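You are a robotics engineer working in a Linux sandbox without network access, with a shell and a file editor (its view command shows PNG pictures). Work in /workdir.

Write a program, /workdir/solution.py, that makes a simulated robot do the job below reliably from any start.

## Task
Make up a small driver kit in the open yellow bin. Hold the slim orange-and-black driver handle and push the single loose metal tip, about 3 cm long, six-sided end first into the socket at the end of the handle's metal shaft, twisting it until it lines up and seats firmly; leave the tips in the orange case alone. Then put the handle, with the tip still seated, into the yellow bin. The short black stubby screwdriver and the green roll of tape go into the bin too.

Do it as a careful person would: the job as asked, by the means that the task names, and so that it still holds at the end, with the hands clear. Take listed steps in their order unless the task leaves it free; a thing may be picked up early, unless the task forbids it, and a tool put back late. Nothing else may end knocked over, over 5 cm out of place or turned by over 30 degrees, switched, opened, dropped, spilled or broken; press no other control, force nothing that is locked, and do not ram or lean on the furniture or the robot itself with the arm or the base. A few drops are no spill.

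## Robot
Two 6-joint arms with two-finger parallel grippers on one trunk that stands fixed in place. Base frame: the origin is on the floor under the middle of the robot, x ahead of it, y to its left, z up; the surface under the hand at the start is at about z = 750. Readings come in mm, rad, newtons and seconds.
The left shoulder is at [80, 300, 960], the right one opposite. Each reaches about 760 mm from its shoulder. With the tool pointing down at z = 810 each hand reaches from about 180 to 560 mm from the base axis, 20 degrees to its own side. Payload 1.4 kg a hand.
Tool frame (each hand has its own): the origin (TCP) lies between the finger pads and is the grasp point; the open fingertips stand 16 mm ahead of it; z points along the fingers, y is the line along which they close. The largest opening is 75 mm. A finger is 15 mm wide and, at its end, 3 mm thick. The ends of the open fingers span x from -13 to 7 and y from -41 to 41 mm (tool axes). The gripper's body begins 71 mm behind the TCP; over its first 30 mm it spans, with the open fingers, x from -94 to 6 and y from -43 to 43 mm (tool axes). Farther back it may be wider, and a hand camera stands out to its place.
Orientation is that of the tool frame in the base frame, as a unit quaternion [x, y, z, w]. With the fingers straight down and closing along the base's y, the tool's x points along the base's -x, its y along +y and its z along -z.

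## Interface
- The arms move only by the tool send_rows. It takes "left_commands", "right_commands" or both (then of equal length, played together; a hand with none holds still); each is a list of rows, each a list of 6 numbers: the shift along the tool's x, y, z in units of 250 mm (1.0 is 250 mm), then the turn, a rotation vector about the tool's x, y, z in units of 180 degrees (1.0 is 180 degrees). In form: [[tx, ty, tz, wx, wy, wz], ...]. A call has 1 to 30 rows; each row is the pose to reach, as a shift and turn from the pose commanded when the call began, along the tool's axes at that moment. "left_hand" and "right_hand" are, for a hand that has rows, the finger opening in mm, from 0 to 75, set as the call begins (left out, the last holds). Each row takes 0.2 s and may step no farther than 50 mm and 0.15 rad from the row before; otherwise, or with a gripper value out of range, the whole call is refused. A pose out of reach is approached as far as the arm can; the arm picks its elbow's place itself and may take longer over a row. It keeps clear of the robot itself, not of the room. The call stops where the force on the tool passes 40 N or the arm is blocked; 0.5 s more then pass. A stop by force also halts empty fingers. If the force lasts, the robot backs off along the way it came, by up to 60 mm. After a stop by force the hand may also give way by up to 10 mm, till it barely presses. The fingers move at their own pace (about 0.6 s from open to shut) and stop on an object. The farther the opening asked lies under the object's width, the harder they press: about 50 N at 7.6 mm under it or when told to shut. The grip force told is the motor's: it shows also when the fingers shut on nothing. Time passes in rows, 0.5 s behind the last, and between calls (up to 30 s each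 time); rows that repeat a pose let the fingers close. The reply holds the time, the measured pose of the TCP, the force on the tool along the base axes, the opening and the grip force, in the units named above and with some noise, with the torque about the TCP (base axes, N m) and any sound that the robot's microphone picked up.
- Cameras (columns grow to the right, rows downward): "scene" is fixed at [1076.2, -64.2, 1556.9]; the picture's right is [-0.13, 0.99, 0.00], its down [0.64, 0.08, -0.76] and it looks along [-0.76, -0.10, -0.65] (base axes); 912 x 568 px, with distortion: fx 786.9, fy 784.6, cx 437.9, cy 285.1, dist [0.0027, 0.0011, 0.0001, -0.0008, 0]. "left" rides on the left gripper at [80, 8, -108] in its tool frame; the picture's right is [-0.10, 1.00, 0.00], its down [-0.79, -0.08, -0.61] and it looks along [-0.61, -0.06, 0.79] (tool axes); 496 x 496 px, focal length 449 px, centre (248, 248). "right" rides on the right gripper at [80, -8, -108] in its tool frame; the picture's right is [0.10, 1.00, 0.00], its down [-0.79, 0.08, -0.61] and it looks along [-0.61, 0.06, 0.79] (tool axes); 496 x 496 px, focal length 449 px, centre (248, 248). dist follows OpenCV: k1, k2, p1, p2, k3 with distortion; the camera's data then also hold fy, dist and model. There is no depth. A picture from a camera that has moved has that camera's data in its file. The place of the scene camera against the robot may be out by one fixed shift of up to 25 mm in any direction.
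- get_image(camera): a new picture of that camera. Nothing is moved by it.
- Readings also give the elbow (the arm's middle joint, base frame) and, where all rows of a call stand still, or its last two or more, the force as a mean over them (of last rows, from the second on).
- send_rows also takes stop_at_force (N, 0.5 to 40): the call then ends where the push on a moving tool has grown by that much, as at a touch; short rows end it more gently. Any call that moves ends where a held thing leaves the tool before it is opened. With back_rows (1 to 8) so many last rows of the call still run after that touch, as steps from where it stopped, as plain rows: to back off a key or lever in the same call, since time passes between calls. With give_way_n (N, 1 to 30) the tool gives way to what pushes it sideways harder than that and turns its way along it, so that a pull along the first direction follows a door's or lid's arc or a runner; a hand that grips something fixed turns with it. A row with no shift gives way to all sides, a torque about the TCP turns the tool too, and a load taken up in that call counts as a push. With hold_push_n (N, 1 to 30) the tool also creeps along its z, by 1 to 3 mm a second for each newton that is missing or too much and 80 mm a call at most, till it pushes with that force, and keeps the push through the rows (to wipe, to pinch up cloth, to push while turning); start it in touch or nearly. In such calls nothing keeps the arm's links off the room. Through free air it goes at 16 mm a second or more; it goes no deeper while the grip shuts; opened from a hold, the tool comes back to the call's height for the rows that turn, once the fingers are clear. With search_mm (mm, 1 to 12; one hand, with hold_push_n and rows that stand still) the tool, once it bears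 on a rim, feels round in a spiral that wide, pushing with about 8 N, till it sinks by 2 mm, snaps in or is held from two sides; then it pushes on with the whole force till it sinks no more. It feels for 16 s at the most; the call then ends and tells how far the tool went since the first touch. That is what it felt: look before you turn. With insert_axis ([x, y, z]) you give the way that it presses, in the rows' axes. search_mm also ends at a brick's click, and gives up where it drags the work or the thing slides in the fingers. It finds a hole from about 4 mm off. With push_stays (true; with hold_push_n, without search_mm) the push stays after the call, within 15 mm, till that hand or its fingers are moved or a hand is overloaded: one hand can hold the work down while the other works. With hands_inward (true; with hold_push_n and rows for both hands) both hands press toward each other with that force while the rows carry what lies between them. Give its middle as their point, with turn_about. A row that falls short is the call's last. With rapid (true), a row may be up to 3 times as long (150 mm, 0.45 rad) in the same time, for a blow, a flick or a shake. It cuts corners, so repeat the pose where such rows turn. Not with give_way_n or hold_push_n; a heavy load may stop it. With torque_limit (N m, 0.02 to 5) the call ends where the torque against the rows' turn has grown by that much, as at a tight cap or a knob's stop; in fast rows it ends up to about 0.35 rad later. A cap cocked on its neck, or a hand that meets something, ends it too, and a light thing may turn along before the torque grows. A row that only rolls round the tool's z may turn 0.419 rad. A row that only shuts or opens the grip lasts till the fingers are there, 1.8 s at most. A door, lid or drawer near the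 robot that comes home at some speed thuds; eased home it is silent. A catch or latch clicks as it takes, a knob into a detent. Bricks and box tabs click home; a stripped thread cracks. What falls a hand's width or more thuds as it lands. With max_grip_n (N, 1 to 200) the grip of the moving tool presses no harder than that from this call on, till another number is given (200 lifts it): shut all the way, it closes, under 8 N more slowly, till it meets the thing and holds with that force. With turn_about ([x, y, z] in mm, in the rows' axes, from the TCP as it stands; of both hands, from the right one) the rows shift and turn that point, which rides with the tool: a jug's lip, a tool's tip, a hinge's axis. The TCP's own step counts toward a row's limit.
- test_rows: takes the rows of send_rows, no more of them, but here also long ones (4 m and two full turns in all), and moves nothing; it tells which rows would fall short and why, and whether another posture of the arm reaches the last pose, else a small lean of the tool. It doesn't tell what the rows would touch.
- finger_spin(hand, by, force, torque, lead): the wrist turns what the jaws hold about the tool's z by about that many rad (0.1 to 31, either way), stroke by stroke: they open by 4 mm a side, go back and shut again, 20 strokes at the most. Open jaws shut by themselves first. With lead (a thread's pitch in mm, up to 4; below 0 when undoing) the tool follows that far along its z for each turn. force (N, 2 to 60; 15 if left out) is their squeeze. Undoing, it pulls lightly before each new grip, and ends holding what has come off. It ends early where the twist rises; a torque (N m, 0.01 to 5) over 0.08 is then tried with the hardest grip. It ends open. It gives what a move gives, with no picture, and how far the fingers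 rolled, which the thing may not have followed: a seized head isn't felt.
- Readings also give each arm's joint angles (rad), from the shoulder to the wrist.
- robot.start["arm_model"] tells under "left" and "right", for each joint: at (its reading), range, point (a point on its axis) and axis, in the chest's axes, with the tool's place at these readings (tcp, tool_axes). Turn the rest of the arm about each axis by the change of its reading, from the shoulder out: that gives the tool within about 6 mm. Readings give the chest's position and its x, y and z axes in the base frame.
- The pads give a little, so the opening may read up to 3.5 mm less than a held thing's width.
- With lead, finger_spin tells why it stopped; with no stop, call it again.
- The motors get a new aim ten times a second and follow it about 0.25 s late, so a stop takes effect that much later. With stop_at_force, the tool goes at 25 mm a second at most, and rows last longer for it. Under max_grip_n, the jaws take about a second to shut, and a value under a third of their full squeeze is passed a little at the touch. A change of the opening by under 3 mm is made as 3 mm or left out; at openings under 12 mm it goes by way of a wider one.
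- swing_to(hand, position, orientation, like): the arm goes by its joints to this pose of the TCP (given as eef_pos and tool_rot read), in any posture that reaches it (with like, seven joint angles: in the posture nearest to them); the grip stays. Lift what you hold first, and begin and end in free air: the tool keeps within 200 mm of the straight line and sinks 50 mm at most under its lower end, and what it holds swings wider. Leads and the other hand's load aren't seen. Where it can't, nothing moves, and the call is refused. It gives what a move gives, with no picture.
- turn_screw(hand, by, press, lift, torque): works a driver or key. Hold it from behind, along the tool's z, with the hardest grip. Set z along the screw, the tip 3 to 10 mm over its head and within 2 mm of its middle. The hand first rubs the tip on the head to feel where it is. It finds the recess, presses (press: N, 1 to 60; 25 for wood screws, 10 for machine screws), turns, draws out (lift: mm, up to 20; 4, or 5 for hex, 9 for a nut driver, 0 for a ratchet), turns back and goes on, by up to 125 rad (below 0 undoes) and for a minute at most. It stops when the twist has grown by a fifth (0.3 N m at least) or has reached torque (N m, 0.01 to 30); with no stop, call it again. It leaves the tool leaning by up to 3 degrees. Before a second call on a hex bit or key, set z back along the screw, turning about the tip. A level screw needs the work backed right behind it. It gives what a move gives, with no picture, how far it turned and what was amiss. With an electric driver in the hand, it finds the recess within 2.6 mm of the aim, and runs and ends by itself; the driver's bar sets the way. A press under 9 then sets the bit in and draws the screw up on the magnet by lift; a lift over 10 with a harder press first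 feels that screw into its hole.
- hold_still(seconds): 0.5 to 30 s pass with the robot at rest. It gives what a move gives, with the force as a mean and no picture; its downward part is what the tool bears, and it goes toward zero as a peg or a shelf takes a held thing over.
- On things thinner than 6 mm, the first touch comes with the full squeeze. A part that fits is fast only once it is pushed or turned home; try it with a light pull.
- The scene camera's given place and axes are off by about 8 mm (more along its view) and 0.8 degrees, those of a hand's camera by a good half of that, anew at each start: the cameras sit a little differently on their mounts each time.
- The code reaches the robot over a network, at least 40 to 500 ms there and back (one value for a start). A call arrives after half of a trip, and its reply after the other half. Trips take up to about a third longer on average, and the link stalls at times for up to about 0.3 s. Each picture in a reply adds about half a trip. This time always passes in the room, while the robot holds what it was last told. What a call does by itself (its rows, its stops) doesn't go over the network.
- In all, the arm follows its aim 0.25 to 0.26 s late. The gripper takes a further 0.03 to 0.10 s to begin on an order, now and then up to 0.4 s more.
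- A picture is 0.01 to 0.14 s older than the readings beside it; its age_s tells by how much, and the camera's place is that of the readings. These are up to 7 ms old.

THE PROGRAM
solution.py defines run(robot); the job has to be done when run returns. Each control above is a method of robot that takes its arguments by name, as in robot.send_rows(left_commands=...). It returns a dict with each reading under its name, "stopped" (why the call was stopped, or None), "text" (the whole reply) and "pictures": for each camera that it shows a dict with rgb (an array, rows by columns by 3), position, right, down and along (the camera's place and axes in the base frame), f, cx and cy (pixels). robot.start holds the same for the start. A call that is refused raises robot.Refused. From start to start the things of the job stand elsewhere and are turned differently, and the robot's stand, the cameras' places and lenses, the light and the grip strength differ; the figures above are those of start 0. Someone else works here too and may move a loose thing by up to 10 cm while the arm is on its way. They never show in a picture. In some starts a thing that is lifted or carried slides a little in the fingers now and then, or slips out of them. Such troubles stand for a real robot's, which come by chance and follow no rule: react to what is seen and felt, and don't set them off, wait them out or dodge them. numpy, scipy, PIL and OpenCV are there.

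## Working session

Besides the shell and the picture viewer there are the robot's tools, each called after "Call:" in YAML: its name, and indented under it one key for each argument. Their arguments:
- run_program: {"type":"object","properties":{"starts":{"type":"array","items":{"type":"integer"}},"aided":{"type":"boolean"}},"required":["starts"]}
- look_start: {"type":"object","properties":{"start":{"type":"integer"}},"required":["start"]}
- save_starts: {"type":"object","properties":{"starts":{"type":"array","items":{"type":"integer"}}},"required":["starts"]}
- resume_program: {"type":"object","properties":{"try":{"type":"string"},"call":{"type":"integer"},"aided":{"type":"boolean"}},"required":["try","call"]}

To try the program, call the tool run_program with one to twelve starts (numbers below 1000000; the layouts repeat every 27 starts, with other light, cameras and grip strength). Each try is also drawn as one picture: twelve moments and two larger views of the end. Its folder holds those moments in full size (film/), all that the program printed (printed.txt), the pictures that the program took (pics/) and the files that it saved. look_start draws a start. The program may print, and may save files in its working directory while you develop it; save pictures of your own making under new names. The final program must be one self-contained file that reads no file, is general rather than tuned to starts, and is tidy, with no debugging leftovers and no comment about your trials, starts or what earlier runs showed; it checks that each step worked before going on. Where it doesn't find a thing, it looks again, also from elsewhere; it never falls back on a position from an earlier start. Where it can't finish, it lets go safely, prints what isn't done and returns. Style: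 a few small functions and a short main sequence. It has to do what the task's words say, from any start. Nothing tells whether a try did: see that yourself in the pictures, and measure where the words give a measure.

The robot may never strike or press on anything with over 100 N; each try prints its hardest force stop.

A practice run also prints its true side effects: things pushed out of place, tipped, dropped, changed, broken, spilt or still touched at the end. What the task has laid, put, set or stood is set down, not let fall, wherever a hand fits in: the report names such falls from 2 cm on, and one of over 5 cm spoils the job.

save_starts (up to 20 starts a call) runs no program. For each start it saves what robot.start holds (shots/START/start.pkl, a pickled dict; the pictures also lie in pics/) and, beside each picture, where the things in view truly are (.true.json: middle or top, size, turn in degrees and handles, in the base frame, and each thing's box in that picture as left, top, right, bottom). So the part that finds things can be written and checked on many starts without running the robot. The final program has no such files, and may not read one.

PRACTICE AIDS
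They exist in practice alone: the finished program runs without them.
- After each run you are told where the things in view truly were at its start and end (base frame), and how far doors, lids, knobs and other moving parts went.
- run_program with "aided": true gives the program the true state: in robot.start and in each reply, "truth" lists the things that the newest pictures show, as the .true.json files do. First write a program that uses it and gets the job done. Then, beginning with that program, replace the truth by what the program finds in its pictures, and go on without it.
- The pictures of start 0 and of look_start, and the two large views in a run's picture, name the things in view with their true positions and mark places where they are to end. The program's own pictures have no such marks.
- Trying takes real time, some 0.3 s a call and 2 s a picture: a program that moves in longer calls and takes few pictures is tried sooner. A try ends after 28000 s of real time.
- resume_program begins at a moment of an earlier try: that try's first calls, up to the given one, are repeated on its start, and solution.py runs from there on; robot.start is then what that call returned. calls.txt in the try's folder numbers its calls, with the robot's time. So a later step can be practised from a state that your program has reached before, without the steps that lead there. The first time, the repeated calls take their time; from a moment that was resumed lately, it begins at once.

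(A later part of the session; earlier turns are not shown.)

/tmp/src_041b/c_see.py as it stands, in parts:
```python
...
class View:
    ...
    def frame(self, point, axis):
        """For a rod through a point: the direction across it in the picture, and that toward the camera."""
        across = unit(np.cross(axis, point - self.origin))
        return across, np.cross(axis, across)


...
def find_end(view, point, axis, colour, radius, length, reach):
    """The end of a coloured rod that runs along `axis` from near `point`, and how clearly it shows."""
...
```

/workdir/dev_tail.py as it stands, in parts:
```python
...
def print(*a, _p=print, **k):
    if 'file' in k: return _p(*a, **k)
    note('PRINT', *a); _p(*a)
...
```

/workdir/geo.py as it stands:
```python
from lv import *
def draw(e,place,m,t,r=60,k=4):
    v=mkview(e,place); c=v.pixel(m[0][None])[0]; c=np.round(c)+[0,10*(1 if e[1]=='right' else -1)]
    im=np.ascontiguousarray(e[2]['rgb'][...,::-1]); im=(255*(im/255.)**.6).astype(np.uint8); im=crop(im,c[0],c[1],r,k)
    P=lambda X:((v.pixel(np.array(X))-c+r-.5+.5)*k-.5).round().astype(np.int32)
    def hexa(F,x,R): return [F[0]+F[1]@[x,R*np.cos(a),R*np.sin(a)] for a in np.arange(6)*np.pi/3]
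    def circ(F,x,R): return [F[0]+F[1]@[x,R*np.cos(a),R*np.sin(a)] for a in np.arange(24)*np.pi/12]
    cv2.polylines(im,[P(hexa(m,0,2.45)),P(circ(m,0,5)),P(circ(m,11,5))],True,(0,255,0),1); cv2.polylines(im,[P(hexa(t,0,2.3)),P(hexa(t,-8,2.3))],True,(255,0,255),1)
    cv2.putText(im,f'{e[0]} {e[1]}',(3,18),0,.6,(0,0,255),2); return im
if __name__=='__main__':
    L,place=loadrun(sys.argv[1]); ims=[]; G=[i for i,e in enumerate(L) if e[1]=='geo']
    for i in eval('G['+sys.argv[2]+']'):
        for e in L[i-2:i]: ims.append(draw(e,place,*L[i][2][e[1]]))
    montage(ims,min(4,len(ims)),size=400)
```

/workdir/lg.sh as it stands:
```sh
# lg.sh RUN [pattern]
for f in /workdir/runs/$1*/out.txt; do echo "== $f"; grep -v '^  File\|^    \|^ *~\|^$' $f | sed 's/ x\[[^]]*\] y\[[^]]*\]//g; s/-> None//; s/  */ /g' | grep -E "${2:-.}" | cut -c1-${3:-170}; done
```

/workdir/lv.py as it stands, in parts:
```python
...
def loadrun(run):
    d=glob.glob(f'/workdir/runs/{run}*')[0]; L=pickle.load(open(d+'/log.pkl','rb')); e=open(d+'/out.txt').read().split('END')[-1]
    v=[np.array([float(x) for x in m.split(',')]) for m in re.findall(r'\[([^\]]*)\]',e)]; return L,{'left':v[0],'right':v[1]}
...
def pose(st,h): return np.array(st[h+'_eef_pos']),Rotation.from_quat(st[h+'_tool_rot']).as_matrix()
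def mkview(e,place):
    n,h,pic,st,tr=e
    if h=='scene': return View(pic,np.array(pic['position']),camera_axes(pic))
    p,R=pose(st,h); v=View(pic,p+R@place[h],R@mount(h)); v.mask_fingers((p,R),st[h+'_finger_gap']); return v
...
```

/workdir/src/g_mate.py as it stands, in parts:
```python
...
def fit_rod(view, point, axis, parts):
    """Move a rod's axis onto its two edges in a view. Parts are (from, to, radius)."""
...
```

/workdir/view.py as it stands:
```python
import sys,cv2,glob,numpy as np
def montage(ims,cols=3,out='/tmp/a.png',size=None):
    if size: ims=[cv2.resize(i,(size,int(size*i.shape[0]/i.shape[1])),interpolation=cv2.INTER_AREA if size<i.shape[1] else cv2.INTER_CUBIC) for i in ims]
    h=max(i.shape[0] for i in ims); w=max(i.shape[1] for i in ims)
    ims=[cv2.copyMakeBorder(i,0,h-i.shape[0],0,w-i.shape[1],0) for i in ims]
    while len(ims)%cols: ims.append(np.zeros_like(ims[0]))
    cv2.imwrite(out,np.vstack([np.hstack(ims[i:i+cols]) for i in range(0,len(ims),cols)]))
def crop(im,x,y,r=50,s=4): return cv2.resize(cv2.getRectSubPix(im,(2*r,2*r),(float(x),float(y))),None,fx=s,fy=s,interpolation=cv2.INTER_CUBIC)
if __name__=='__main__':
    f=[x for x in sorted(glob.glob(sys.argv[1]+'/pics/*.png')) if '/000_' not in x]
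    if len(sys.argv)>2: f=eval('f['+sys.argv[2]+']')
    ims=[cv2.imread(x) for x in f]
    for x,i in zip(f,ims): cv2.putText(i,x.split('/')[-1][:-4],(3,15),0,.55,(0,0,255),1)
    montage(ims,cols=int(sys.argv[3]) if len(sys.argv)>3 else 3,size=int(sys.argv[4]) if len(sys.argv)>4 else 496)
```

Call:
run_program:
  starts: [60,64,73,89,92,93]

```text
start 60: the program ran to its end; ended at 492 s after 287 calls; force stops 0; side effects: none; picture: runs/050_start60/film.png
truly, at the start (base frame, mm): bit handle middle [420.0, 100.0, 759.0], turned -90.0 degrees; parts bin middle [457.0, -328.0, 816.0], turned 91.0 degrees; insulating tape middle [376.0, -34.0, 759.0], turned -82.0 degrees; stubby screwdriver middle [320.0, 210.0, 766.0], turned 53.0 degrees; tweezers leg middle [552.0, 253.0, 754.0], turned to -0.0 degrees (shut 0.0, open 6.0); tweezers middle [558.0, 256.0, 754.0], turned 90.0 degrees; T10 star bit middle [380.0, -115.0, 752.0], turned -90.0 degrees; steel parts dish middle [630.0, 300.0, 759.0], turned 86.0 degrees; small plastic cup middle [600.0, 480.0, 772.0], turned 90.0 degrees; foam swab middle [618.0, 534.0, 753.0], turned 1.0 degrees; disc drive eject button middle [679.0, -328.0, 765.0], slid to -0.0 (shut 0.0, open 2.0); modem card middle [778.0, 265.0, 754.0], turned 78.0 degrees; laptop speaker middle [783.0, 224.0, 756.0], turned 105.0 degrees; multimeter middle [662.0, 600.0, 770.0], turned 90.0 degrees; multimeter dial middle [669.0, 600.0, 783.0], turned to 0.0 degrees (shut 0.0, open 120.0); soldering iron cord middle [731.0, -277.0, 778.0]
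truly, at the end (base frame, mm): bit handle middle [441.0, -342.0, 763.0], turned -92.0 degrees; parts bin middle [460.0, -320.0, 812.0], turned 89.0 degrees; insulating tape middle [530.0, -329.0, 763.0], turned -47.0 degrees; stubby screwdriver middle [450.0, -291.0, 770.0], turned 179.0 degrees; T10 star bit middle [388.0, -340.0, 763.0], turned -92.0 degrees; soldering iron plug middle [615.0, -470.0, 807.0], turned 90.0 degrees; small plastic cup middle [600.0, 480.0, 772.0], turned 90.0 degrees; bench socket switch middle [615.0, -549.0, 789.0], turned to -14.0 degrees (shut -14.0, open 14.0); tweezers leg middle [552.0, 253.0, 754.0], turned to -0.0 degrees (shut 0.0, open 6.0); foam swab middle [618.0, 534.0, 753.0], turned 1.0 degrees; tweezers middle [558.0, 256.0, 754.0], turned 90.0 degrees; steel parts dish middle [630.0, 300.0, 759.0], turned 86.0 degrees; multimeter dial middle [669.0, 600.0, 783.0], turned to 0.0 degrees (shut 0.0, open 120.0); multimeter middle [662.0, 600.0, 770.0], turned 90.0 degrees; disc drive eject button middle [679.0, -328.0, 765.0], slid to -0.0 (shut 0.0, open 2.0)
truly, parts that move: tweezers leg turns from 0 (shut) to 6 (open) degrees: -0 at the start, -0 to -0 on the way, -0 at the end; disc drive eject button slides from 0 (shut) to 2 (open) mm: -0 at the start, -0 to -0 on the way, -0 at the end; multimeter dial turns from 0 (shut) to 120 (open) degrees: 0 at the start, 0 to 0 on the way, 0 at the end; disc drive tray slides from 0 (shut) to 95 (open) mm: 0 at the start, 0 to 0 on the way, 0 at the end; bit case lid turns from 0 (shut) to 180 (open) degrees: 180 at the start, 180 to 180 on the way, 180 at the end; bench socket switch turns from -14 (shut) to 14 (open) degrees: -14 at the start, -14 to -14 on the way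, -14 at the end

start 64: the program ran to its end; ended at 623 s after 349 calls; force stops 0; side effects: none; picture: runs/050_start64/film.png
truly, at the start (base frame, mm): bit handle middle [470.0, 200.0, 759.0], turned -90.0 degrees; parts bin middle [507.0, -228.0, 816.0], turned 91.0 degrees; insulating tape middle [542.0, 61.0, 759.0], turned -81.0 degrees; stubby screwdriver middle [569.0, 478.0, 766.0], turned -3.0 degrees; tweezers leg middle [602.0, 353.0, 754.0], turned to -0.0 degrees (shut 0.0, open 6.0); tweezers middle [608.0, 356.0, 754.0], turned 90.0 degrees; steel parts dish middle [680.0, 400.0, 759.0], turned 86.0 degrees; T10 star bit middle [430.0, -15.0, 752.0], turned -90.0 degrees; soldering iron plug middle [665.0, -370.0, 807.0], turned 90.0 degrees; small plastic cup middle [650.0, 580.0, 772.0], turned 90.0 degrees; bench socket switch middle [665.0, -449.0, 789.0], turned to -14.0 degrees (shut -14.0, open 14.0)
truly, at the end (base frame, mm): bit handle middle [489.0, -266.0, 763.0], turned -92.0 degrees; parts bin middle [515.0, -230.0, 812.0], turned 91.0 degrees; insulating tape middle [580.0, -207.0, 763.0], turned -75.0 degrees; stubby screwdriver middle [496.0, -194.0, 770.0], turned -180.0 degrees; tweezers leg middle [602.0, 353.0, 754.0], turned to -0.0 degrees (shut 0.0, open 6.0); tweezers middle [608.0, 356.0, 754.0], turned 90.0 degrees; soldering iron plug middle [665.0, -370.0, 807.0], turned 90.0 degrees; bench socket switch middle [665.0, -449.0, 789.0], turned to -14.0 degrees (shut -14.0, open 14.0); small plastic cup middle [650.0, 580.0, 772.0], turned 90.0 degrees; steel parts dish middle [680.0, 400.0, 759.0], turned 86.0 degrees
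truly, parts that move: tweezers leg turns from 0 (shut) to 6 (open) degrees: -0 at the start, -0 to -0 on the way, -0 at the end; bench socket switch turns from -14 (shut) to 14 (open) degrees: -14 at the start, -14 to -14 on the way, -14 at the end; disc drive tray slides from 0 (shut) to 95 (open) mm: 0 at the start, 0 to 0 on the way, 0 at the end; disc drive eject button slides from 0 (shut) to 2 (open) mm: -0 at the start, -0 to -0 on the way, -0 at the end; bit case lid turns from 0 (shut) to 180 (open) degrees: 180 at the start, 180 to 180 on the way, 180 at the end; multimeter dial turns from 0 (shut) to 120 (open) degrees: 0 at the start, 0 to 0 on the way, 0 at the end
Setback: a move was cut short: stopped in row 17 (right hand): the held thing left the tool; the commanded pose is now the measured one.

start 73: the program ran to its end; ended at 525 s after 293 calls; force stops 0; side effects: none; picture: runs/050_start73/film.png
truly, at the start (base frame, mm): bit handle middle [470.0, 150.0, 759.0], turned -90.0 degrees; parts bin middle [507.0, -278.0, 816.0], turned 91.0 degrees; insulating tape middle [483.0, 5.0, 759.0], turned 94.0 degrees; stubby screwdriver middle [452.0, 414.0, 766.0], turned -173.0 degrees; tweezers leg middle [602.0, 303.0, 754.0], turned to -0.0 degrees (shut 0.0, open 6.0); tweezers middle [608.0, 306.0, 754.0], turned 90.0 degrees; T10 star bit middle [430.0, -65.0, 752.0], turned -90.0 degrees; steel parts dish middle [680.0, 350.0, 759.0], turned 86.0 degrees; small plastic cup middle [650.0, 530.0, 772.0], turned 90.0 degrees; foam swab middle [668.0, 584.0, 753.0], turned 1.0 degrees; modem card middle [828.0, 315.0, 754.0], turned 78.0 degrees
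truly, at the end (base frame, mm): bit handle middle [488.0, -302.0, 763.0], turned -89.0 degrees; parts bin middle [511.0, -275.0, 813.0], turned 92.0 degrees; insulating tape middle [574.0, -242.0, 763.0], turned 156.0 degrees; stubby screwdriver middle [487.0, -246.0, 770.0], turned -176.0 degrees; T10 star bit middle [433.0, -303.0, 763.0], turned -89.0 degrees; tweezers leg middle [602.0, 303.0, 754.0], turned to -0.0 degrees (shut 0.0, open 6.0); tweezers middle [608.0, 306.0, 754.0], turned 90.0 degrees; small plastic cup middle [650.0, 530.0, 772.0], turned 90.0 degrees; bench socket switch middle [665.0, -499.0, 789.0], turned to -14.0 degrees (shut -14.0, open 14.0); foam swab middle [668.0, 584.0, 753.0], turned 1.0 degrees; steel parts dish middle [680.0, 350.0, 759.0], turned 86.0 degrees
truly, parts that move: tweezers leg turns from 0 (shut) to 6 (open) degrees: -0 at the start, -0 to -0 on the way, -0 at the end; disc drive eject button slides from 0 (shut) to 2 (open) mm: -0 at the start, -0 to -0 on the way, -0 at the end; bench socket switch turns from -14 (shut) to 14 (open) degrees: -14 at the start, -14 to -14 on the way, -14 at the end; disc drive tray slides from 0 (shut) to 95 (open) mm: 0 at the start, 0 to 0 on the way, 0 at the end; bit case lid turns from 0 (shut) to 180 (open) degrees: 180 at the start, 180 to 180 on the way, 180 at the end; multimeter dial turns from 0 (shut) to 120 (open) degrees: 0 at the start, 0 to 0 on the way, 0 at the end

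start 89: the program ran to its end; ended at 467 s after 295 calls; force stops 0; side effects: none; picture: runs/050_start89/film.png
truly, at the start (base frame, mm): bit handle middle [520.0, 100.0, 759.0], turned -90.0 degrees; parts bin middle [557.0, -328.0, 816.0], turned 91.0 degrees; insulating tape middle [548.0, 9.0, 759.0], turned -2.0 degrees; stubby screwdriver middle [457.0, 259.0, 766.0], turned 118.0 degrees; T10 star bit middle [480.0, -115.0, 752.0], turned -90.0 degrees; tweezers leg middle [652.0, 253.0, 754.0], turned to -0.0 degrees (shut 0.0, open 6.0); tweezers middle [658.0, 256.0, 754.0], turned 90.0 degrees; steel parts dish middle [730.0, 300.0, 759.0], turned 86.0 degrees; soldering iron plug middle [715.0, -470.0, 807.0], turned 90.0 degrees; small plastic cup middle [700.0, 480.0, 772.0], turned 90.0 degrees; foam swab middle [718.0, 534.0, 753.0], turned 1.0 degrees; bench socket switch middle [715.0, -549.0, 789.0], turned to -14.0 degrees (shut -14.0, open 14.0); soldering iron cord middle [831.0, -277.0, 778.0]
truly, at the end (base frame, mm): bit handle middle [550.0, -354.0, 763.0], turned -88.0 degrees; parts bin middle [559.0, -326.0, 813.0], turned 91.0 degrees; insulating tape middle [632.0, 10.0, 759.0], turned -13.0 degrees; stubby screwdriver middle [569.0, -307.0, 770.0], turned -180.0 degrees; soldering iron plug middle [715.0, -470.0, 807.0], turned 90.0 degrees
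truly, parts that move: tweezers leg turns from 0 (shut) to 6 (open) degrees: -0 at the start, -0 to -0 on the way, -0 at the end; bench socket switch turns from -14 (shut) to 14 (open) degrees: -14 at the start, -14 to -14 on the way, -14 at the end; disc drive tray slides from 0 (shut) to 95 (open) mm: 0 at the start, 0 to 0 on the way, 0 at the end; disc drive eject button slides from 0 (shut) to 2 (open) mm: -0 at the start, -0 to -0 on the way, -0 at the end; bit case lid turns from 0 (shut) to 180 (open) degrees: 180 at the start, 180 to 180 on the way, 180 at the end; multimeter dial turns from 0 (shut) to 120 (open) degrees: 0 at the start, 0 to 0 on the way, 0 at the end
Setback: the tape cannot be reached.
Setback: the tape cannot be reached.
Setback: the tape cannot be reached.
Not done: the tape is not in the bin.

start 92: the program ran to its end; ended at 578 s after 301 calls; force stops 0; side effects: none; picture: runs/050_start92/film.png
truly, at the start (base frame, mm): bit handle middle [420.0, 0.0, 759.0], turned -90.0 degrees; parts bin middle [457.0, -428.0, 816.0], turned 91.0 degrees; insulating tape middle [333.0, -70.0, 759.0], turned 172.0 degrees; stubby screwdriver middle [502.0, 74.0, 766.0], turned -118.0 degrees; T10 star bit middle [380.0, -215.0, 752.0], turned -90.0 degrees; small plastic cup middle [600.0, 380.0, 772.0], turned 90.0 degrees; tweezers leg middle [552.0, 153.0, 754.0], turned to -0.0 degrees (shut 0.0, open 6.0); tweezers middle [558.0, 156.0, 754.0], turned 90.0 degrees; steel parts dish middle [630.0, 200.0, 759.0], turned 86.0 degrees; soldering iron plug middle [615.0, -570.0, 807.0], turned 90.0 degrees; soldering iron cord middle [731.0, -377.0, 778.0]; disc drive tray middle [733.0, -404.0, 764.0], slid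 to 0.0 (shut 0.0, open 95.0); laptop bottom shell middle [731.0, -117.0, 775.0], turned 90.0 degrees; disc drive middle [744.0, -407.0, 765.0], turned 97.0 degrees; palm rest middle [752.0, -411.0, 756.0], turned 90.0 degrees; laptop display middle [746.0, -131.0, 758.0], turned 90.0 degrees
truly, at the end (base frame, mm): bit handle middle [438.0, -460.0, 763.0], turned -89.0 degrees; parts bin middle [459.0, -427.0, 812.0], turned 91.0 degrees; insulating tape middle [532.0, -446.0, 763.0], turned -152.0 degrees; stubby screwdriver middle [444.0, -407.0, 763.0], turned -178.0 degrees; soldering iron plug middle [615.0, -570.0, 807.0], turned 90.0 degrees; bench socket switch middle [615.0, -649.0, 789.0], turned to -14.0 degrees (shut -14.0, open 14.0); tweezers leg middle [552.0, 153.0, 754.0], turned to -0.0 degrees (shut 0.0, open 6.0)
truly, parts that move: tweezers leg turns from 0 (shut) to 6 (open) degrees: -0 at the start, -0 to -0 on the way, -0 at the end; disc drive tray slides from 0 (shut) to 95 (open) mm: 0 at the start, 0 to 0 on the way, 0 at the end; bench socket switch turns from -14 (shut) to 14 (open) degrees: -14 at the start, -14 to -14 on the way, -14 at the end; disc drive eject button slides from 0 (shut) to 2 (open) mm: -0 at the start, -0 to -0 on the way, -0 at the end; bit case lid turns from 0 (shut) to 180 (open) degrees: 180 at the start, 180 to 180 on the way, 180 at the end; multimeter dial turns from 0 (shut) to 120 (open) degrees: 0 at the start, 0 to 0 on the way, 0 at the end; fan rotor turns from 0 (shut) to 360 (open) degrees: 0 at the start, 0 to 0 on the way, 0 at the end
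Setback: a move was cut short: stopped in row 10 (right hand): the held thing left the tool; the commanded pose is now the measured one.

start 93: the program ran to its end; ended at 826 s after 494 calls; force stops 0; side effects: none; picture: runs/050_start93/film.png
truly, at the start (base frame, mm): bit handle middle [420.0, 100.0, 759.0], turned -90.0 degrees; parts bin middle [457.0, -328.0, 816.0], turned 91.0 degrees; stubby screwdriver middle [472.0, 374.0, 766.0], turned -163.0 degrees; tweezers leg middle [552.0, 253.0, 754.0], turned to -0.0 degrees (shut 0.0, open 6.0); tweezers middle [558.0, 256.0, 754.0], turned 90.0 degrees; steel parts dish middle [630.0, 300.0, 759.0], turned 86.0 degrees; small plastic cup middle [600.0, 480.0, 772.0], turned 90.0 degrees; foam swab middle [618.0, 534.0, 753.0], turned 1.0 degrees; soldering iron plug middle [615.0, -470.0, 807.0], turned 90.0 degrees; modem card middle [778.0, 265.0, 754.0], turned 78.0 degrees; laptop speaker middle [783.0, 224.0, 756.0], turned 105.0 degrees; multimeter middle [662.0, 600.0, 770.0], turned 90.0 degrees; multimeter dial middle [669.0, 600.0, 783.0], turned to 0.0 degrees (shut 0.0, open 120.0); soldering iron cord middle [731.0, -277.0, 778.0]; bit case lid middle [815.0, 247.0, 753.0], turned to 180.0 degrees (shut 0.0, open 180.0); latch block middle [825.0, 279.0, 757.0], turned 110.0 degrees
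truly, at the end (base frame, mm): bit handle middle [390.0, 179.0, 760.0], turned 173.0 degrees; parts bin middle [462.0, -315.0, 812.0], turned 91.0 degrees; insulating tape middle [529.0, -313.0, 763.0], turned -60.0 degrees; soldering iron plug middle [615.0, -470.0, 807.0], turned 90.0 degrees; small plastic cup middle [600.0, 480.0, 772.0], turned 90.0 degrees; tweezers leg middle [552.0, 253.0, 754.0], turned to -0.0 degrees (shut 0.0, open 6.0); bench socket switch middle [615.0, -549.0, 789.0], turned to -14.0 degrees (shut -14.0, open 14.0); foam swab middle [618.0, 534.0, 753.0], turned 1.0 degrees; steel parts dish middle [630.0, 300.0, 759.0], turned 86.0 degrees; disc drive eject button middle [679.0, -328.0, 765.0], slid to -0.0 (shut 0.0, open 2.0); multimeter dial middle [669.0, 600.0, 783.0], turned to 0.0 degrees (shut 0.0, open 120.0); multimeter middle [662.0, 600.0, 770.0], turned 90.0 degrees
truly, parts that move: tweezers leg turns from 0 (shut) to 6 (open) degrees: -0 at the start, -0 to -0 on the way, -0 at the end; multimeter dial turns from 0 (shut) to 120 (open) degrees: 0 at the start, 0 to 0 on the way, 0 at the end; bit case lid turns from 0 (shut) to 180 (open) degrees: 180 at the start, 180 to 180 on the way, 180 at the end; disc drive eject button slides from 0 (shut) to 2 (open) mm: -0 at the start, -0 to -0 on the way, -0 at the end; disc drive tray slides from 0 (shut) to 95 (open) mm: 0 at the start, 0 to 0 on the way, 0 at the end; bench socket switch turns from -14 (shut) to 14 (open) degrees: -14 at the start, -14 to -14 on the way, -14 at the end; fan rotor turns from 0 (shut) to 360 (open) degrees: 0 at the start, 0 to 0 on the way, 0 at the end
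Setback: the cameras do not agree where the socket is.
Setback: the tip did not snap in.
Setback: the cameras do not agree where the socket is.
Not done: the handle is not in the bin.
Not done: the tip is not seated in the handle.
```

```bash
cd /workdir; sh lg.sh 050_start93 '__init__|meet|look |creep|press|PRINT|STOP|HEARD|set_gap|test' 150 | head -90
```

```text
== /workdir/runs/050_start93/out.txt
 [34] set_gap left 0 200 17.3
 [63] set_gap right 0 2.7
 [64] set_gap right 22 21.8
 [70] set_gap right 0 200 2.7
[73] __init__ socket [ 51.2 -0.1 -11.6] [90.5 0. 0. ] tip [19.6 0.1 14. ] [ 0. -0.1 -1.7]
[85] meet [382.5 38.8 841.4]
[89] look 28 -> 3 shift [-0.9 9. 9.2] bend [-4.8 -5.9 0.4] off [-19.3 9. -0. ]
[92] look 8 -> 3.28 shift [1.3 6.6 8.6] bend [-10.4 -13.4 -6. ] off [-7.5 -1. -3.3]
[95] look 8 -> 1.63 shift [0.1 6.6 7.5] bend [-14.4 -20.4 -15.4] off [-5. -0.4 -3.2]
[99] look 8 -> 2.48 shift [0.3 6.8 5.1] bend [-14.8 -21.5 -17.2] off [-4.5 -3.3 -4. ]
[102] look 8 -> 3.26 shift [2.4 6.8 2.6] bend [-17.8 -26.1 -23.6] off [-5.8 0.7 -6.1]
[104] PRINT Setback: the cameras do not agree where the socket is.
[110] __init__ socket [ 51.2 -0.1 -11.6] [90.7 0.2 0.1] tip [19.8 0.2 14. ] [ 0. -0.1 -1. ]
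[120] meet [378.1 41. 840.9]
[123] look 28 -> 3 shift [-0.8 8.5 9.8] bend [-5.4 -6.7 -0.5] off [-19.1 9. -1.4]
[126] look 8 -> 2.22 shift [0.4 6.8 9. ] bend [-6. -7.3 -0.1] off [-7.1 -0.7 -2.1]
[129] look 8 -> 0.39 shift [0.2 6.5 9.2] bend [ -8.6 -10.9 -3.6] off [-7. -1.3 -2.7]
[137] creep 3 off [-2.7 -0.5 -3. ] [] gap 2.7
[139] look 3 -> 1.93 shift [-0.4 4.9 10. ] bend [-13.6 -18.4 -11.7] off [-3.2 -1.2 -2.2]
[147] creep 0.30 off [ 0.1 0.1 -1.9] [] gap 2.7
[148] press (0, 0, -2) [-1.9 -2.8 -0.8] (1, 0, 0) 4 off [ 6.9 0.6 -1.7] [] gap 2.7
[149] press (0.50, 0, 0) [-1.9 -2.8 -0.8] (2, 0, 2) off [16.2 -2.7 5.2] [] gap 2.7
[150] press (0.50, 0, 0) (0, 7, 0) (2, 0, 1.50) off [22.5 -7. 6.6] [] gap 2.7
[151] press (2, 0, 0) (0, 0, 0) (2, 0, 0) 6 off [21.6 -3.2 0.4] [] gap 2.7
[152] press (21.64, 0, 0) (0.00, 0, 0) (3, 0, 0) off [46.9 -3.9 -0.8] [] gap 2.7
[153] press (46.92, 0, 0) (0.00, 0, 0) (5, 0, 0) off [92.5 -5.4 -6.4] [] gap 2.7
[154] press (92.55, 0, 0) (0.00, 0, 0) (8, 0, 0) off [169.2 -7. -18.2] [] gap 2.7
[155] press (14.50, 0, 0) [0. 0. 0.] (1, 0, 0) off [39.7 -6.3 -4.5] [] gap 2.7
[156] press [14.5 0. 0. ] [0. 0. 0.] [1. 0. 0.] 3 off [39.6 -5.8 -4.7] [] gap 27.9
[157] press (9.20, 0, 0) [0. 0. 0.] (0, 0, 0) 5 off [24.8 -7. -6. ] [] gap 27.9
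[158] press (13.20, 0, 0) [0. 0. 0.] (0, 0, 0) 4 off [27. -6.1 -5.9] [] gap 27.9
[159] press [13.2 0. 0. ] [0. 0. 0.] [0. 0. 0.] 4 off [26.9 -6.6 -5.9] [] gap 0.0
[160] press (26.85, 0, 0) (0.00, 0, 0) (3, 0, 0) off [59.2 0.3 0. ] [] gap 0.0
[161] press (59.24, 0, 0) (0.00, 0, 0) (5, 0, 0) off [115. -3.3 -5.4] [] gap 0.0
[162] press (115.03, 0, 0) (0.00, 0, 0) (8, 0, 0) off [198.5 2.5 -18.5] [] gap 0.0
[164] PRINT Setback: the tip did not snap in.
 [184] set_gap left 30 30.3
 [210] set_gap left 0 200 17.7
 [239] set_gap right 0 3.1
 [240] set_gap right 22 22.1
 [246] set_gap right 0 200 3.1
[249] __init__ socket [ 48.2 -0.4 -10.5] [87.1 -0.2 -0.2] tip [21.4 0.1 14. ] [ 0. -0. -0.2]
[258] meet [381.3 39.2 842.3]
[262] look 28 -> 3 shift [-1.1 11.5 10. ] bend [-3. -3.3 1.4] off [-17.1 12.3 0.8]
[265] look 8 -> 3.19 shift [ 1.7 9.8 10.1] bend [ -9.2 -11. -7.2] off [-7.6 0.9 -5.7]
[268] look 8 -> 4.00 shift [ 2.2 10.3 6.1] bend [-10.3 -12.2 -8. ] off [-5.4 -1.3 -4.7]
[271] look 8 -> 7.06 shift [ 6.1 12.5 0.7] bend [-3.5 -4. -0.1] off [-7.8 -0.2 -7.3]
[274] look 8 -> 2.40 shift [ 6.7 13.6 2.7] bend [-3.9 -4.5 -0.6] off [-5.5 -0.3 -1.7]
[276] PRINT Setback: the cameras do not agree where the socket is.
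 [289] set_gap left 30 30.3
 [312] set_gap right 16 15.6
[320] PRINT Not done: the handle is not in the bin.
 [388] set_gap left 0 35 34.7
 [403] set_gap left 47 46.6
 [428] set_gap right 0 35 35.4
 [438] set_gap right 47 46.6
 [470] set_gap right 0 25 16.7
 [482] set_gap right 28.70 28.6
[486] PRINT Not done: the tip is not seated in the handle.
```

```bash
cd /workdir && sh lg.sh 050_start89 'tape|PRINT|STOP' 170 | head -50; for s in 60 64 73 89 92; do sh lg.sh 050_start$s '__init__|meet |press|PRINT|STOP' 120 | sed 's/gap.*//; s/press.* off/p/' | tr '\n' ' ' | cut -c1-900; echo; done
```

```text
== /workdir/runs/050_start89/out.txt
[222] in_bin tape -> False 
[222] find tape
 [223] candidates tape [330. 50. 750.] 520 -> (tape[568.4 33. ] 0 s0.92) 
 [227] candidates tape [568.4 33. 759.5] 160 -> (tape[546.3 9.4] 0 s1.00) 
 [231] candidates tape [546.3 9.4 759.5] 130 -> (tape[546.9 6.4] 0 s0.98) 
[234] choose_grip tape[546.9 6.4] 0 s0.98 right list24 -> G(180,-30,6.0,24,0) 
[234] approach right tape[546.9 6.4] 0 s0.98 G(180,-30,6.0,24,0)
 [238] sight right tape[546.9 6.4] 0 s0.98 -> tape[593.1 -28.7] 0 s0.48 
 [240] sight right tape[593.1 -28.7] 0 s0.48 -> tape[639.1 17.7] 0 s0.73 
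[240] choose_grip tape[639.1 17.7] 0 s0.73 left list72 
[240] choose_grip tape[639.1 17.7] 0 s0.73 right list72 
[240] PRINT Setback: the tape cannot be reached.
[244] in_bin tape -> False 
[244] find tape
 [251] candidates tape [546.9 6.4 759.5] 160 -> (tape[627.3 14.8] 0 s0.75) 
 [255] candidates tape [627.3 14.8 759.5] 130 -> () 
[255] choose_grip tape[627.3 14.8] 0 s0.75 right list24 
[255] choose_grip tape[627.3 14.8] 0 s0.75 left list72 
[255] choose_grip tape[627.3 14.8] 0 s0.75 right list72 
[255] PRINT Setback: the tape cannot be reached.
[267] in_bin tape -> False 
[267] find tape
 [271] candidates tape [627.3 14.8 759.5] 160 -> (tape[629.4 12.9] 0 s0.95) 
 [275] candidates tape [629.4 12.9 759.5] 130 -> () 
[275] choose_grip tape[629.4 12.9] 0 s0.95 right list24 
[275] choose_grip tape[629.4 12.9] 0 s0.95 left list72 
[275] choose_grip tape[629.4 12.9] 0 s0.95 right list72 
[275] PRINT Setback: the tape cannot be reached.
[287] PRINT Not done: the tape is not in the bin.
== /workdir/runs/050_start60/out.txt [64] __init__ socket [45. 0.1 -9.3] [58.7 0.1 0.1] tip [19. 0.1 14. ] [ 0. -0. -0.6] [75] meet [412.4 40.4 841.2] [102] p [ 1.6 -0.7 -3.8] []  [103] p [ 4. -0.3 0. ] []  [104] p [ 4.3 -1.2 -1.5] []  [105] p [ 7.2 -1.5 -2.5] []  [106] p [10.5 -1.4 -3.1] []  [107] p [16.9 -0.4 -3.7] ['snap']  [108] p [13. -1.4 -3.3] ['snap']  [109] p [18. -2.3 -3. ] ['snap']  [110] p [13.1 -2.2 -1.6] ['snap']  

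== /workdir/runs/050_start64/out.txt [73] __init__ socket [ 47.1 -0.2 -10.1] [87.2 -0.1 -0.1] tip [16.8 0.3 14. ] [0. 0. 0.4] [85] meet [378.8 69.4 841. ] [108] p [ 1.3 0.5 -1.6] []  [109] p [ 3.9 -0.1 1.2] []  [110] p [ 5.1 -1.1 1.1] []  [111] p [ 9.6 -1.4 0.1] []  [112] p [14.8 -1.4 -0.1] []  [113] p [16.8 -1.3 0.3] []  [114] p [19. 0.1 -0.7] []  [115] p [12.9 -1. 0. ] []  [116] p [17.3 -1.7 -0.5] []  [117] p [10.1 -0.6 -1.2] []  [118] p [13.3 -0.5 -3.8] []  [119] p [12.9 -1.7 -3.8] []  [120] p [19.4 -1.1 -4.2] ['snap']  [121] p [17.5 -1.3 -3.9] ['snap']  [122] p [21.9 -2.2 -4. ] ['snap']  [123] p [15.5 -3.1 -3.5] ['snap']   [250] STOP stopped in row 17 (right hand): the held thing left the tool; the commanded pose is now the measured one [] [250] PRINT Setback: a move was cut short: stopped in row 17 (right hand): the held thing left the tool; the commanded p 

== /workdir/runs/050_start73/out.txt [69] __init__ socket [ 51.2 0.1 -11.6] [91. 0.2 0.2] tip [17.4 0.1 14. ] [0. 0. 0.4] [81] meet [381.6 39.1 841.3] [107] p [ 1.1 -0.6 -1.9] []  [108] p [3.7 0.4 1.3] []  [109] p [ 4.9 -0.9 1.3] []  [110] p [ 7.7 -1.1 -0.4] []  [111] p [12.2 -1. 0.1] []  [112] p [16.4 -0.6 -0.2] ['snap']  [113] p [12.3 -0.4 -0.4] ['snap']  [114] p [15.7 -0.6 -0.4] ['snap']  [115] p [ 8.9 -2.2 -1.1] ['snap']  

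== /workdir/runs/050_start89/out.txt [58] __init__ socket [46.5 -0.6 -9.9] [86.4 -0.7 -0.6] tip [18. 0.1 14. ] [ 0. -0. -0.3] [70] meet [411. 39.5 843.7] [95] p [ 0.6 0.4 -2.4] []  [96] p [2. 0.2 1.7] []  [97] p [4.4 0.5 2.7] []  [98] p [9.8 1.3 1.8] []  [99] p [15.2 1.9 2.3] ['snap']  [100] p [13.4 1.7 2.3] ['snap']  [101] p [19.3 1.7 1.6] ['snap']  [102] p [13.8 -0.8 -0.1] ['snap']  [240] PRINT Setback: the tape cannot be reached. [255] PRINT Setback: the tape cannot be reached. [275] PRINT Setback: the tape cannot be reached. [287] PRINT Not done: the tape is not in the bin. 

== /workdir/runs/050_start92/out.txt [57] __init__ socket [46.5 -0.1 -9.9] [90.7 -0.3 -0.2] tip [18.2 0.4 14. ] [0. 0. 0.9] [68] meet [382.5 42.5 841.6] [92] p [ 0.7 0.6 -1.5] []  [93] p [3.3 0.7 0.6] []  [94] p [4.4 0.2 0. ] []  [95] p [ 7.8 -0.6 -0.5] []  [96] p [12.5 -0.1 -1. ] []  [97] p [16.9 0.4 -1.2] ['snap']  [98] p [14. -1. -0.4] ['snap']  [99] p [18.5 -1.6 1.4] ['snap']  [100] p [12.3 -0.9 0.5] ['snap']   [221] STOP stopped in row 10 (right hand): the held thing left the tool; the commanded pose is now the measured one [] [221] PRINT Setback: a move was cut short: stopped in row 10 (right hand): the held thing left the tool; the commanded p 
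```

```bash
cd /workdir && python geo.py 050_start93 '0:6'
```

```text
(no output)
```

View /tmp/a.png

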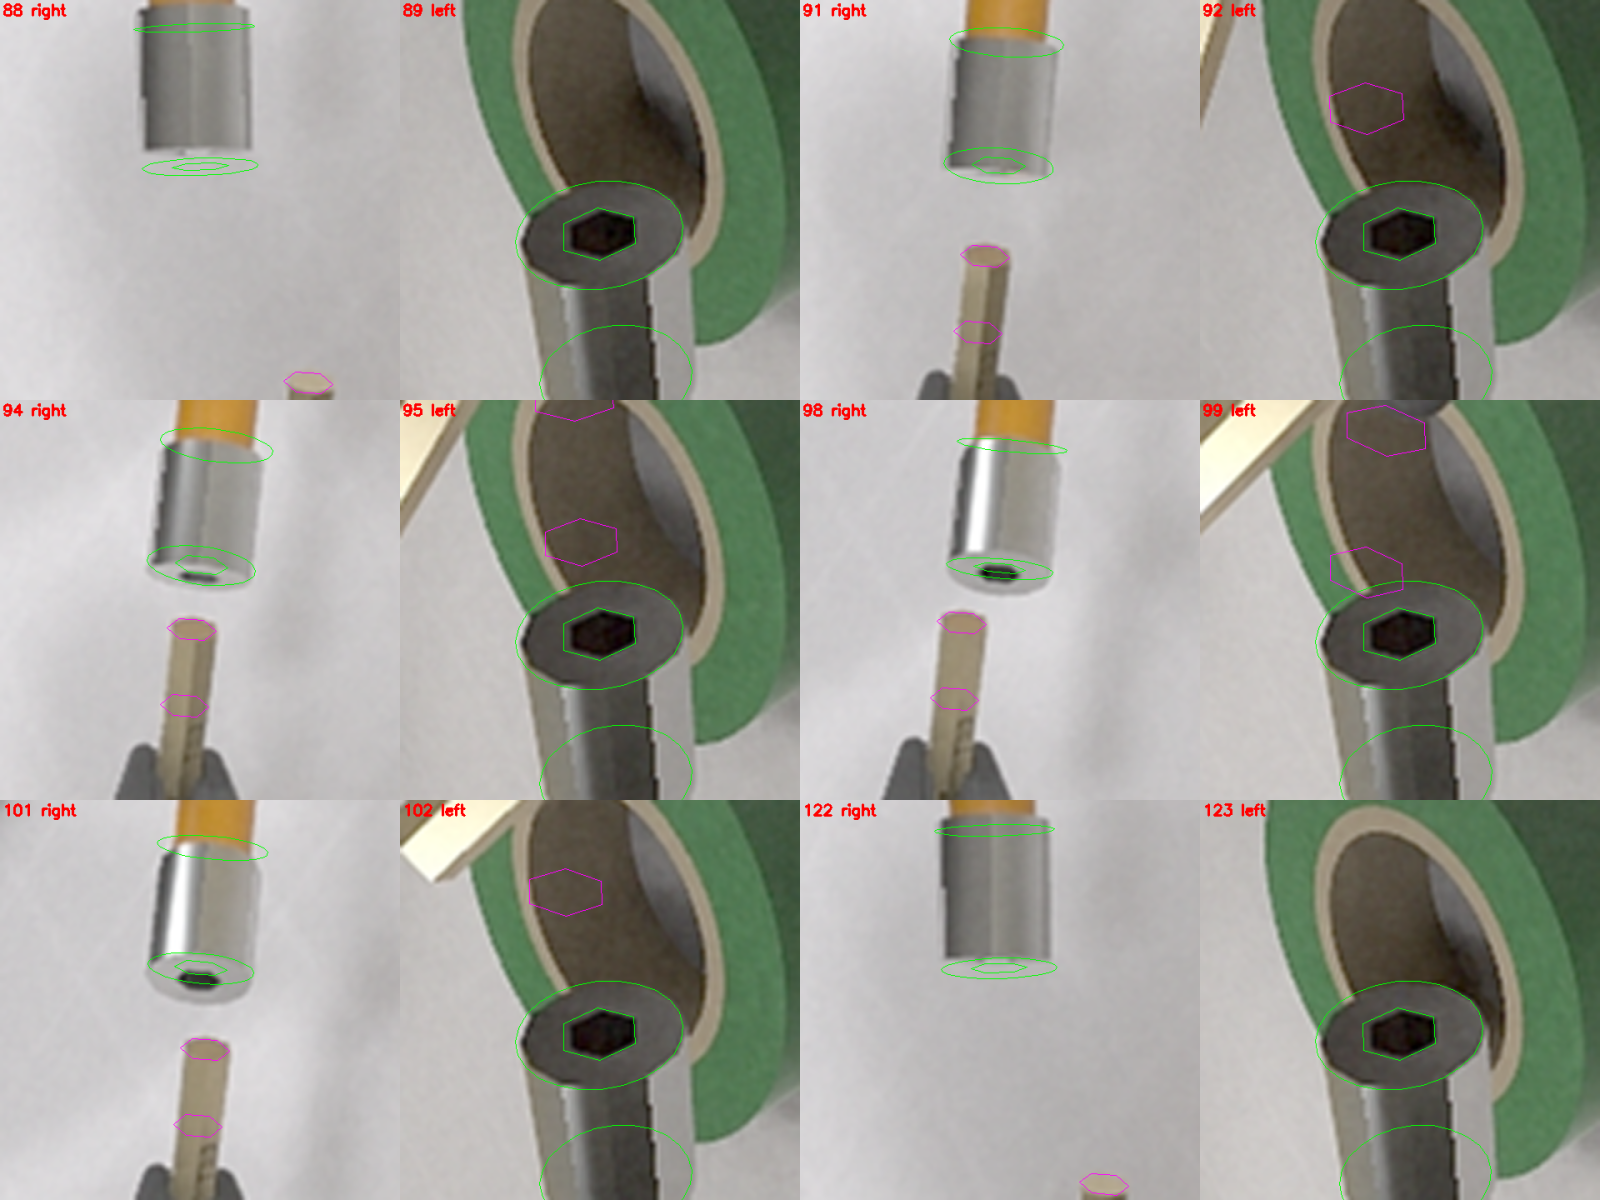

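```bash
cd /workdir && grep -n "tape\|look_at\|find " runs/050_start93/out.txt | head -12 | cut -c1-150; python lv.py 050_start93 0 89; python - <<'EOF'
from lv import *
L,place=loadrun('050_start93')
for e in L:
    if e[0] in (88,89) and e[1]!='geo':
        p,R=pose(e[3],e[1]); m=np.array([382.5,38.8,841.4]); ray=m-p-R@place[e[1]]; print(e[1],m+ray*(750-m[2])/ray[2])
EOF
```

```text
4:[10] look_at_bin  bin[ 460.6 -362.3] 0.5
8:[16] find  handle
19:[35] find  tip
87:[193] find  handle
97:[211] find  tip
142:[320] find  stubby
169:[404] find  stubby
180:[429] look_at_bin  bin[ 456.6 -314.7] 7.4
185:[439] look_at_bin  bin[ 454.9 -315.5] 7.4
188:[442] in_bin  tape -> False 
189:[442] find  tape
190: [443] candidates   tape [330.  50. 750.] 520 -> (tape[605.1 551.8] 0 s0.40) 
right [432.9  92.  750. ]
left [ 384.4 -117.7  750. ]
```

View /tmp/a.png

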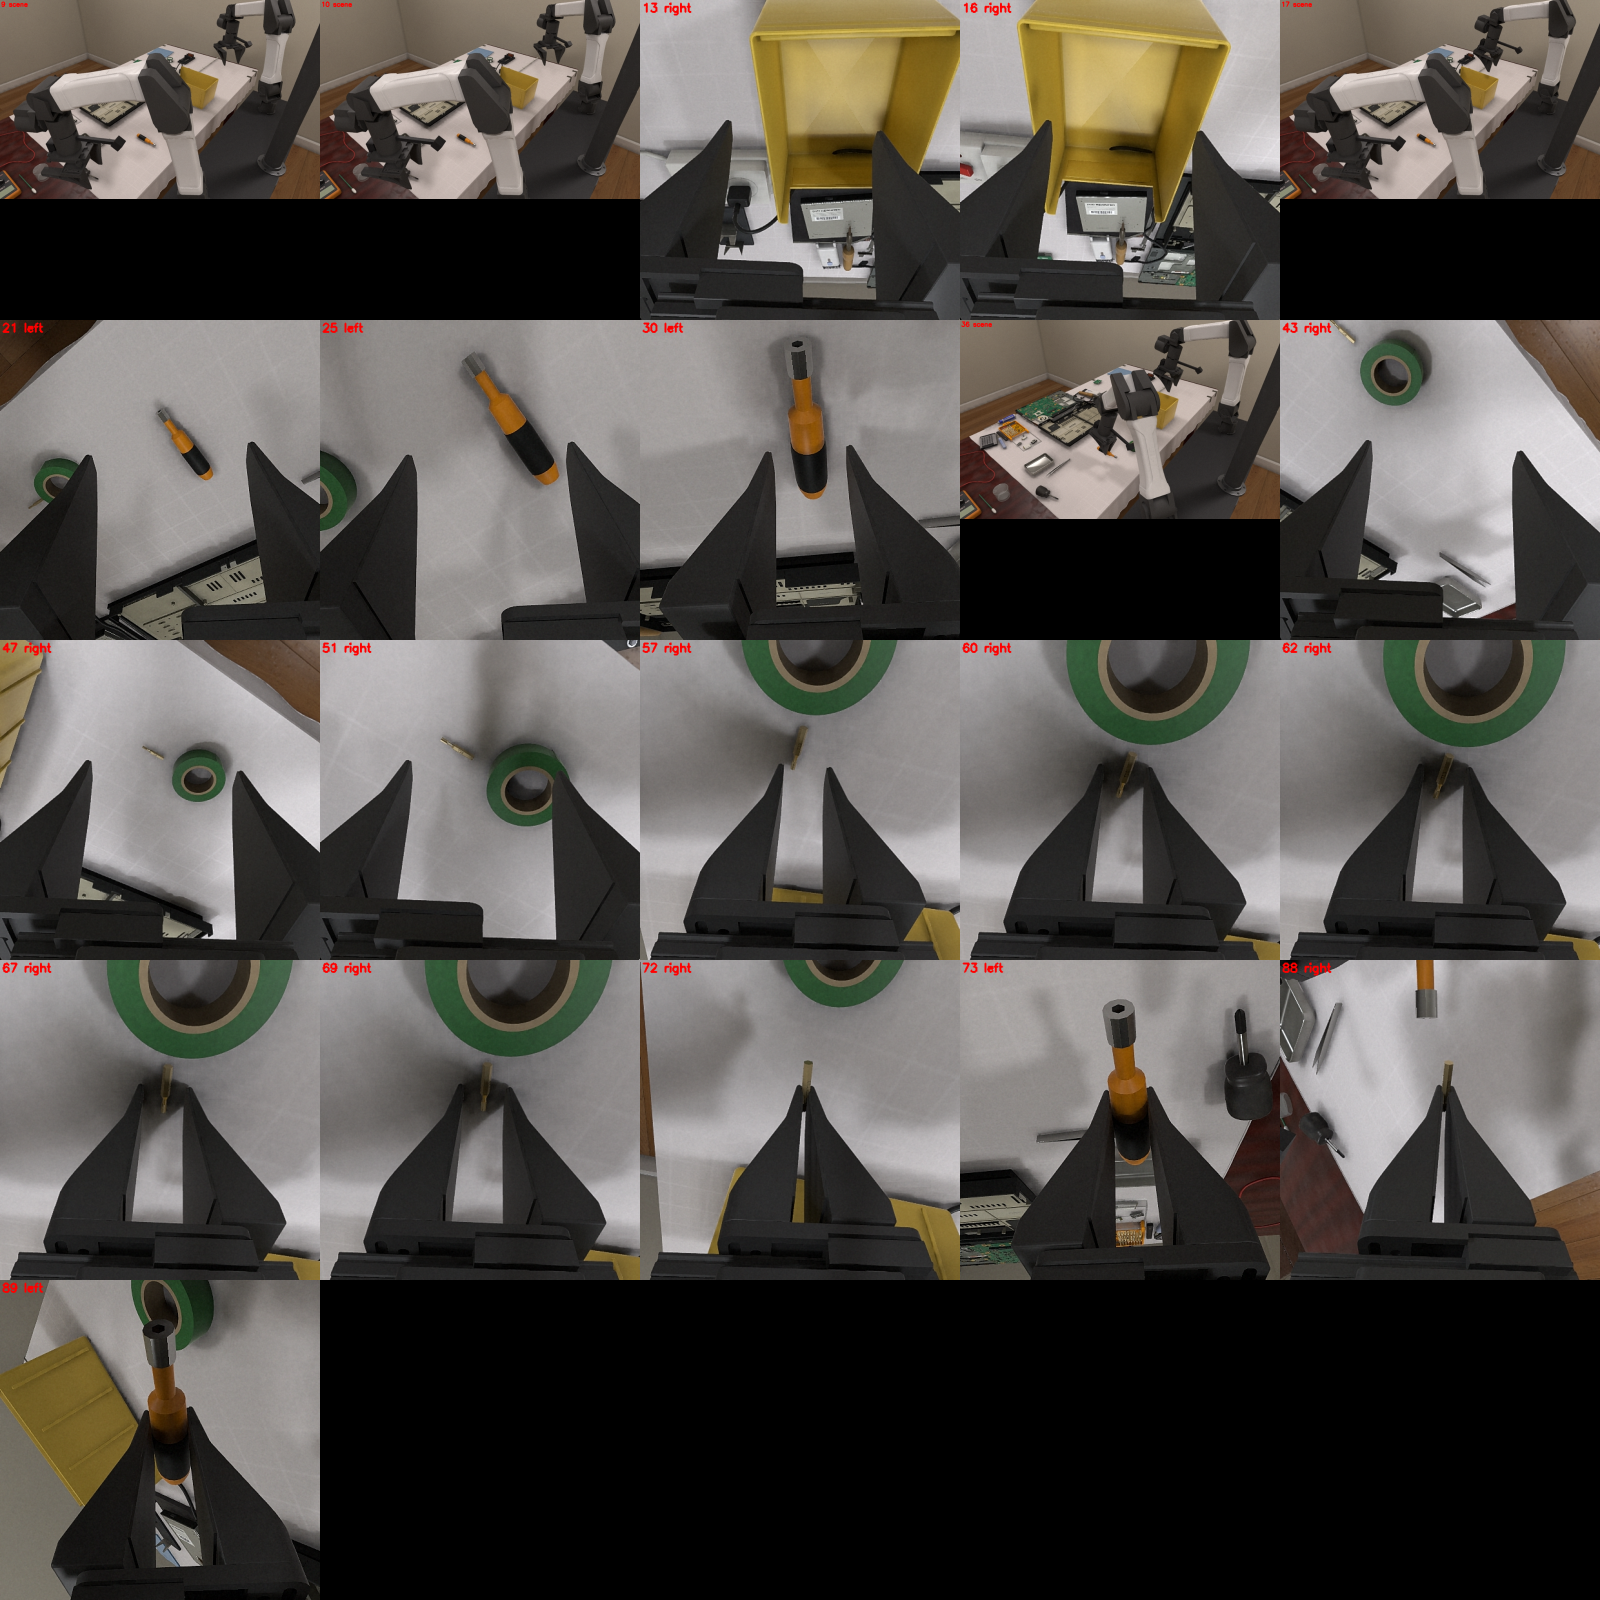

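```bash
cd /workdir && cat > /tmp/dep.py <<'EOF'
from lv import *
for d in sorted(glob.glob('runs/050*')+glob.glob('runs/041*')):
    run=d[5:]; L,place=loadrun(run); o=[]
    txt=open(d+'/out.txt').read()
    good={int(n) for n,r in re.findall(r'\[(\d+)\] look +\d+ -> ([\d.]+)',txt) if float(r)<1.5}
    for i,e in enumerate(L):
        if e[1]=='geo' and e[0] in good:
            v=mkview(L[i-2],place); m=e[2]['right'][0]; axis=m[1][:,0]
            behind=12*axis+3*v.frame(m[0],axis)[1]
            end,score=find_end(v,m[0]+behind,axis,orange,3.85,12,3)
            p,a,r=fit_rod(v,end-behind,axis,[(3,10,4.95),(16,26,3.85)])
            o.append(r.round(2).tolist())
    print(run,o[:5])
EOF
PYTHONPATH=$PYTHONPATH:. python /tmp/dep.py
```

```text
041_start60 [[4.81, 3.89], [4.71, 3.83], [4.8, 3.83], [4.71, 3.83], [4.83, 3.85]]
041_start61 [[4.95, 3.85], [4.98, 3.85]]
041_start63 [[5.16, 3.87], [5.14, 3.88]]
041_start64 []
041_start70 [[4.99, 3.9]]
041_start73 [[4.83, 3.91], [4.9, 3.87]]
050_start60 [[4.82, 3.92]]
050_start64 [[5.04, 3.92], [5.06, 3.91]]
050_start73 [[5.02, 3.92], [5.18, 3.93]]
050_start89 [[4.96, 3.79], [4.96, 3.79]]
050_start92 [[5.04, 3.94], [5.1, 3.94]]
050_start93 [[4.45, 3.47]]
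```

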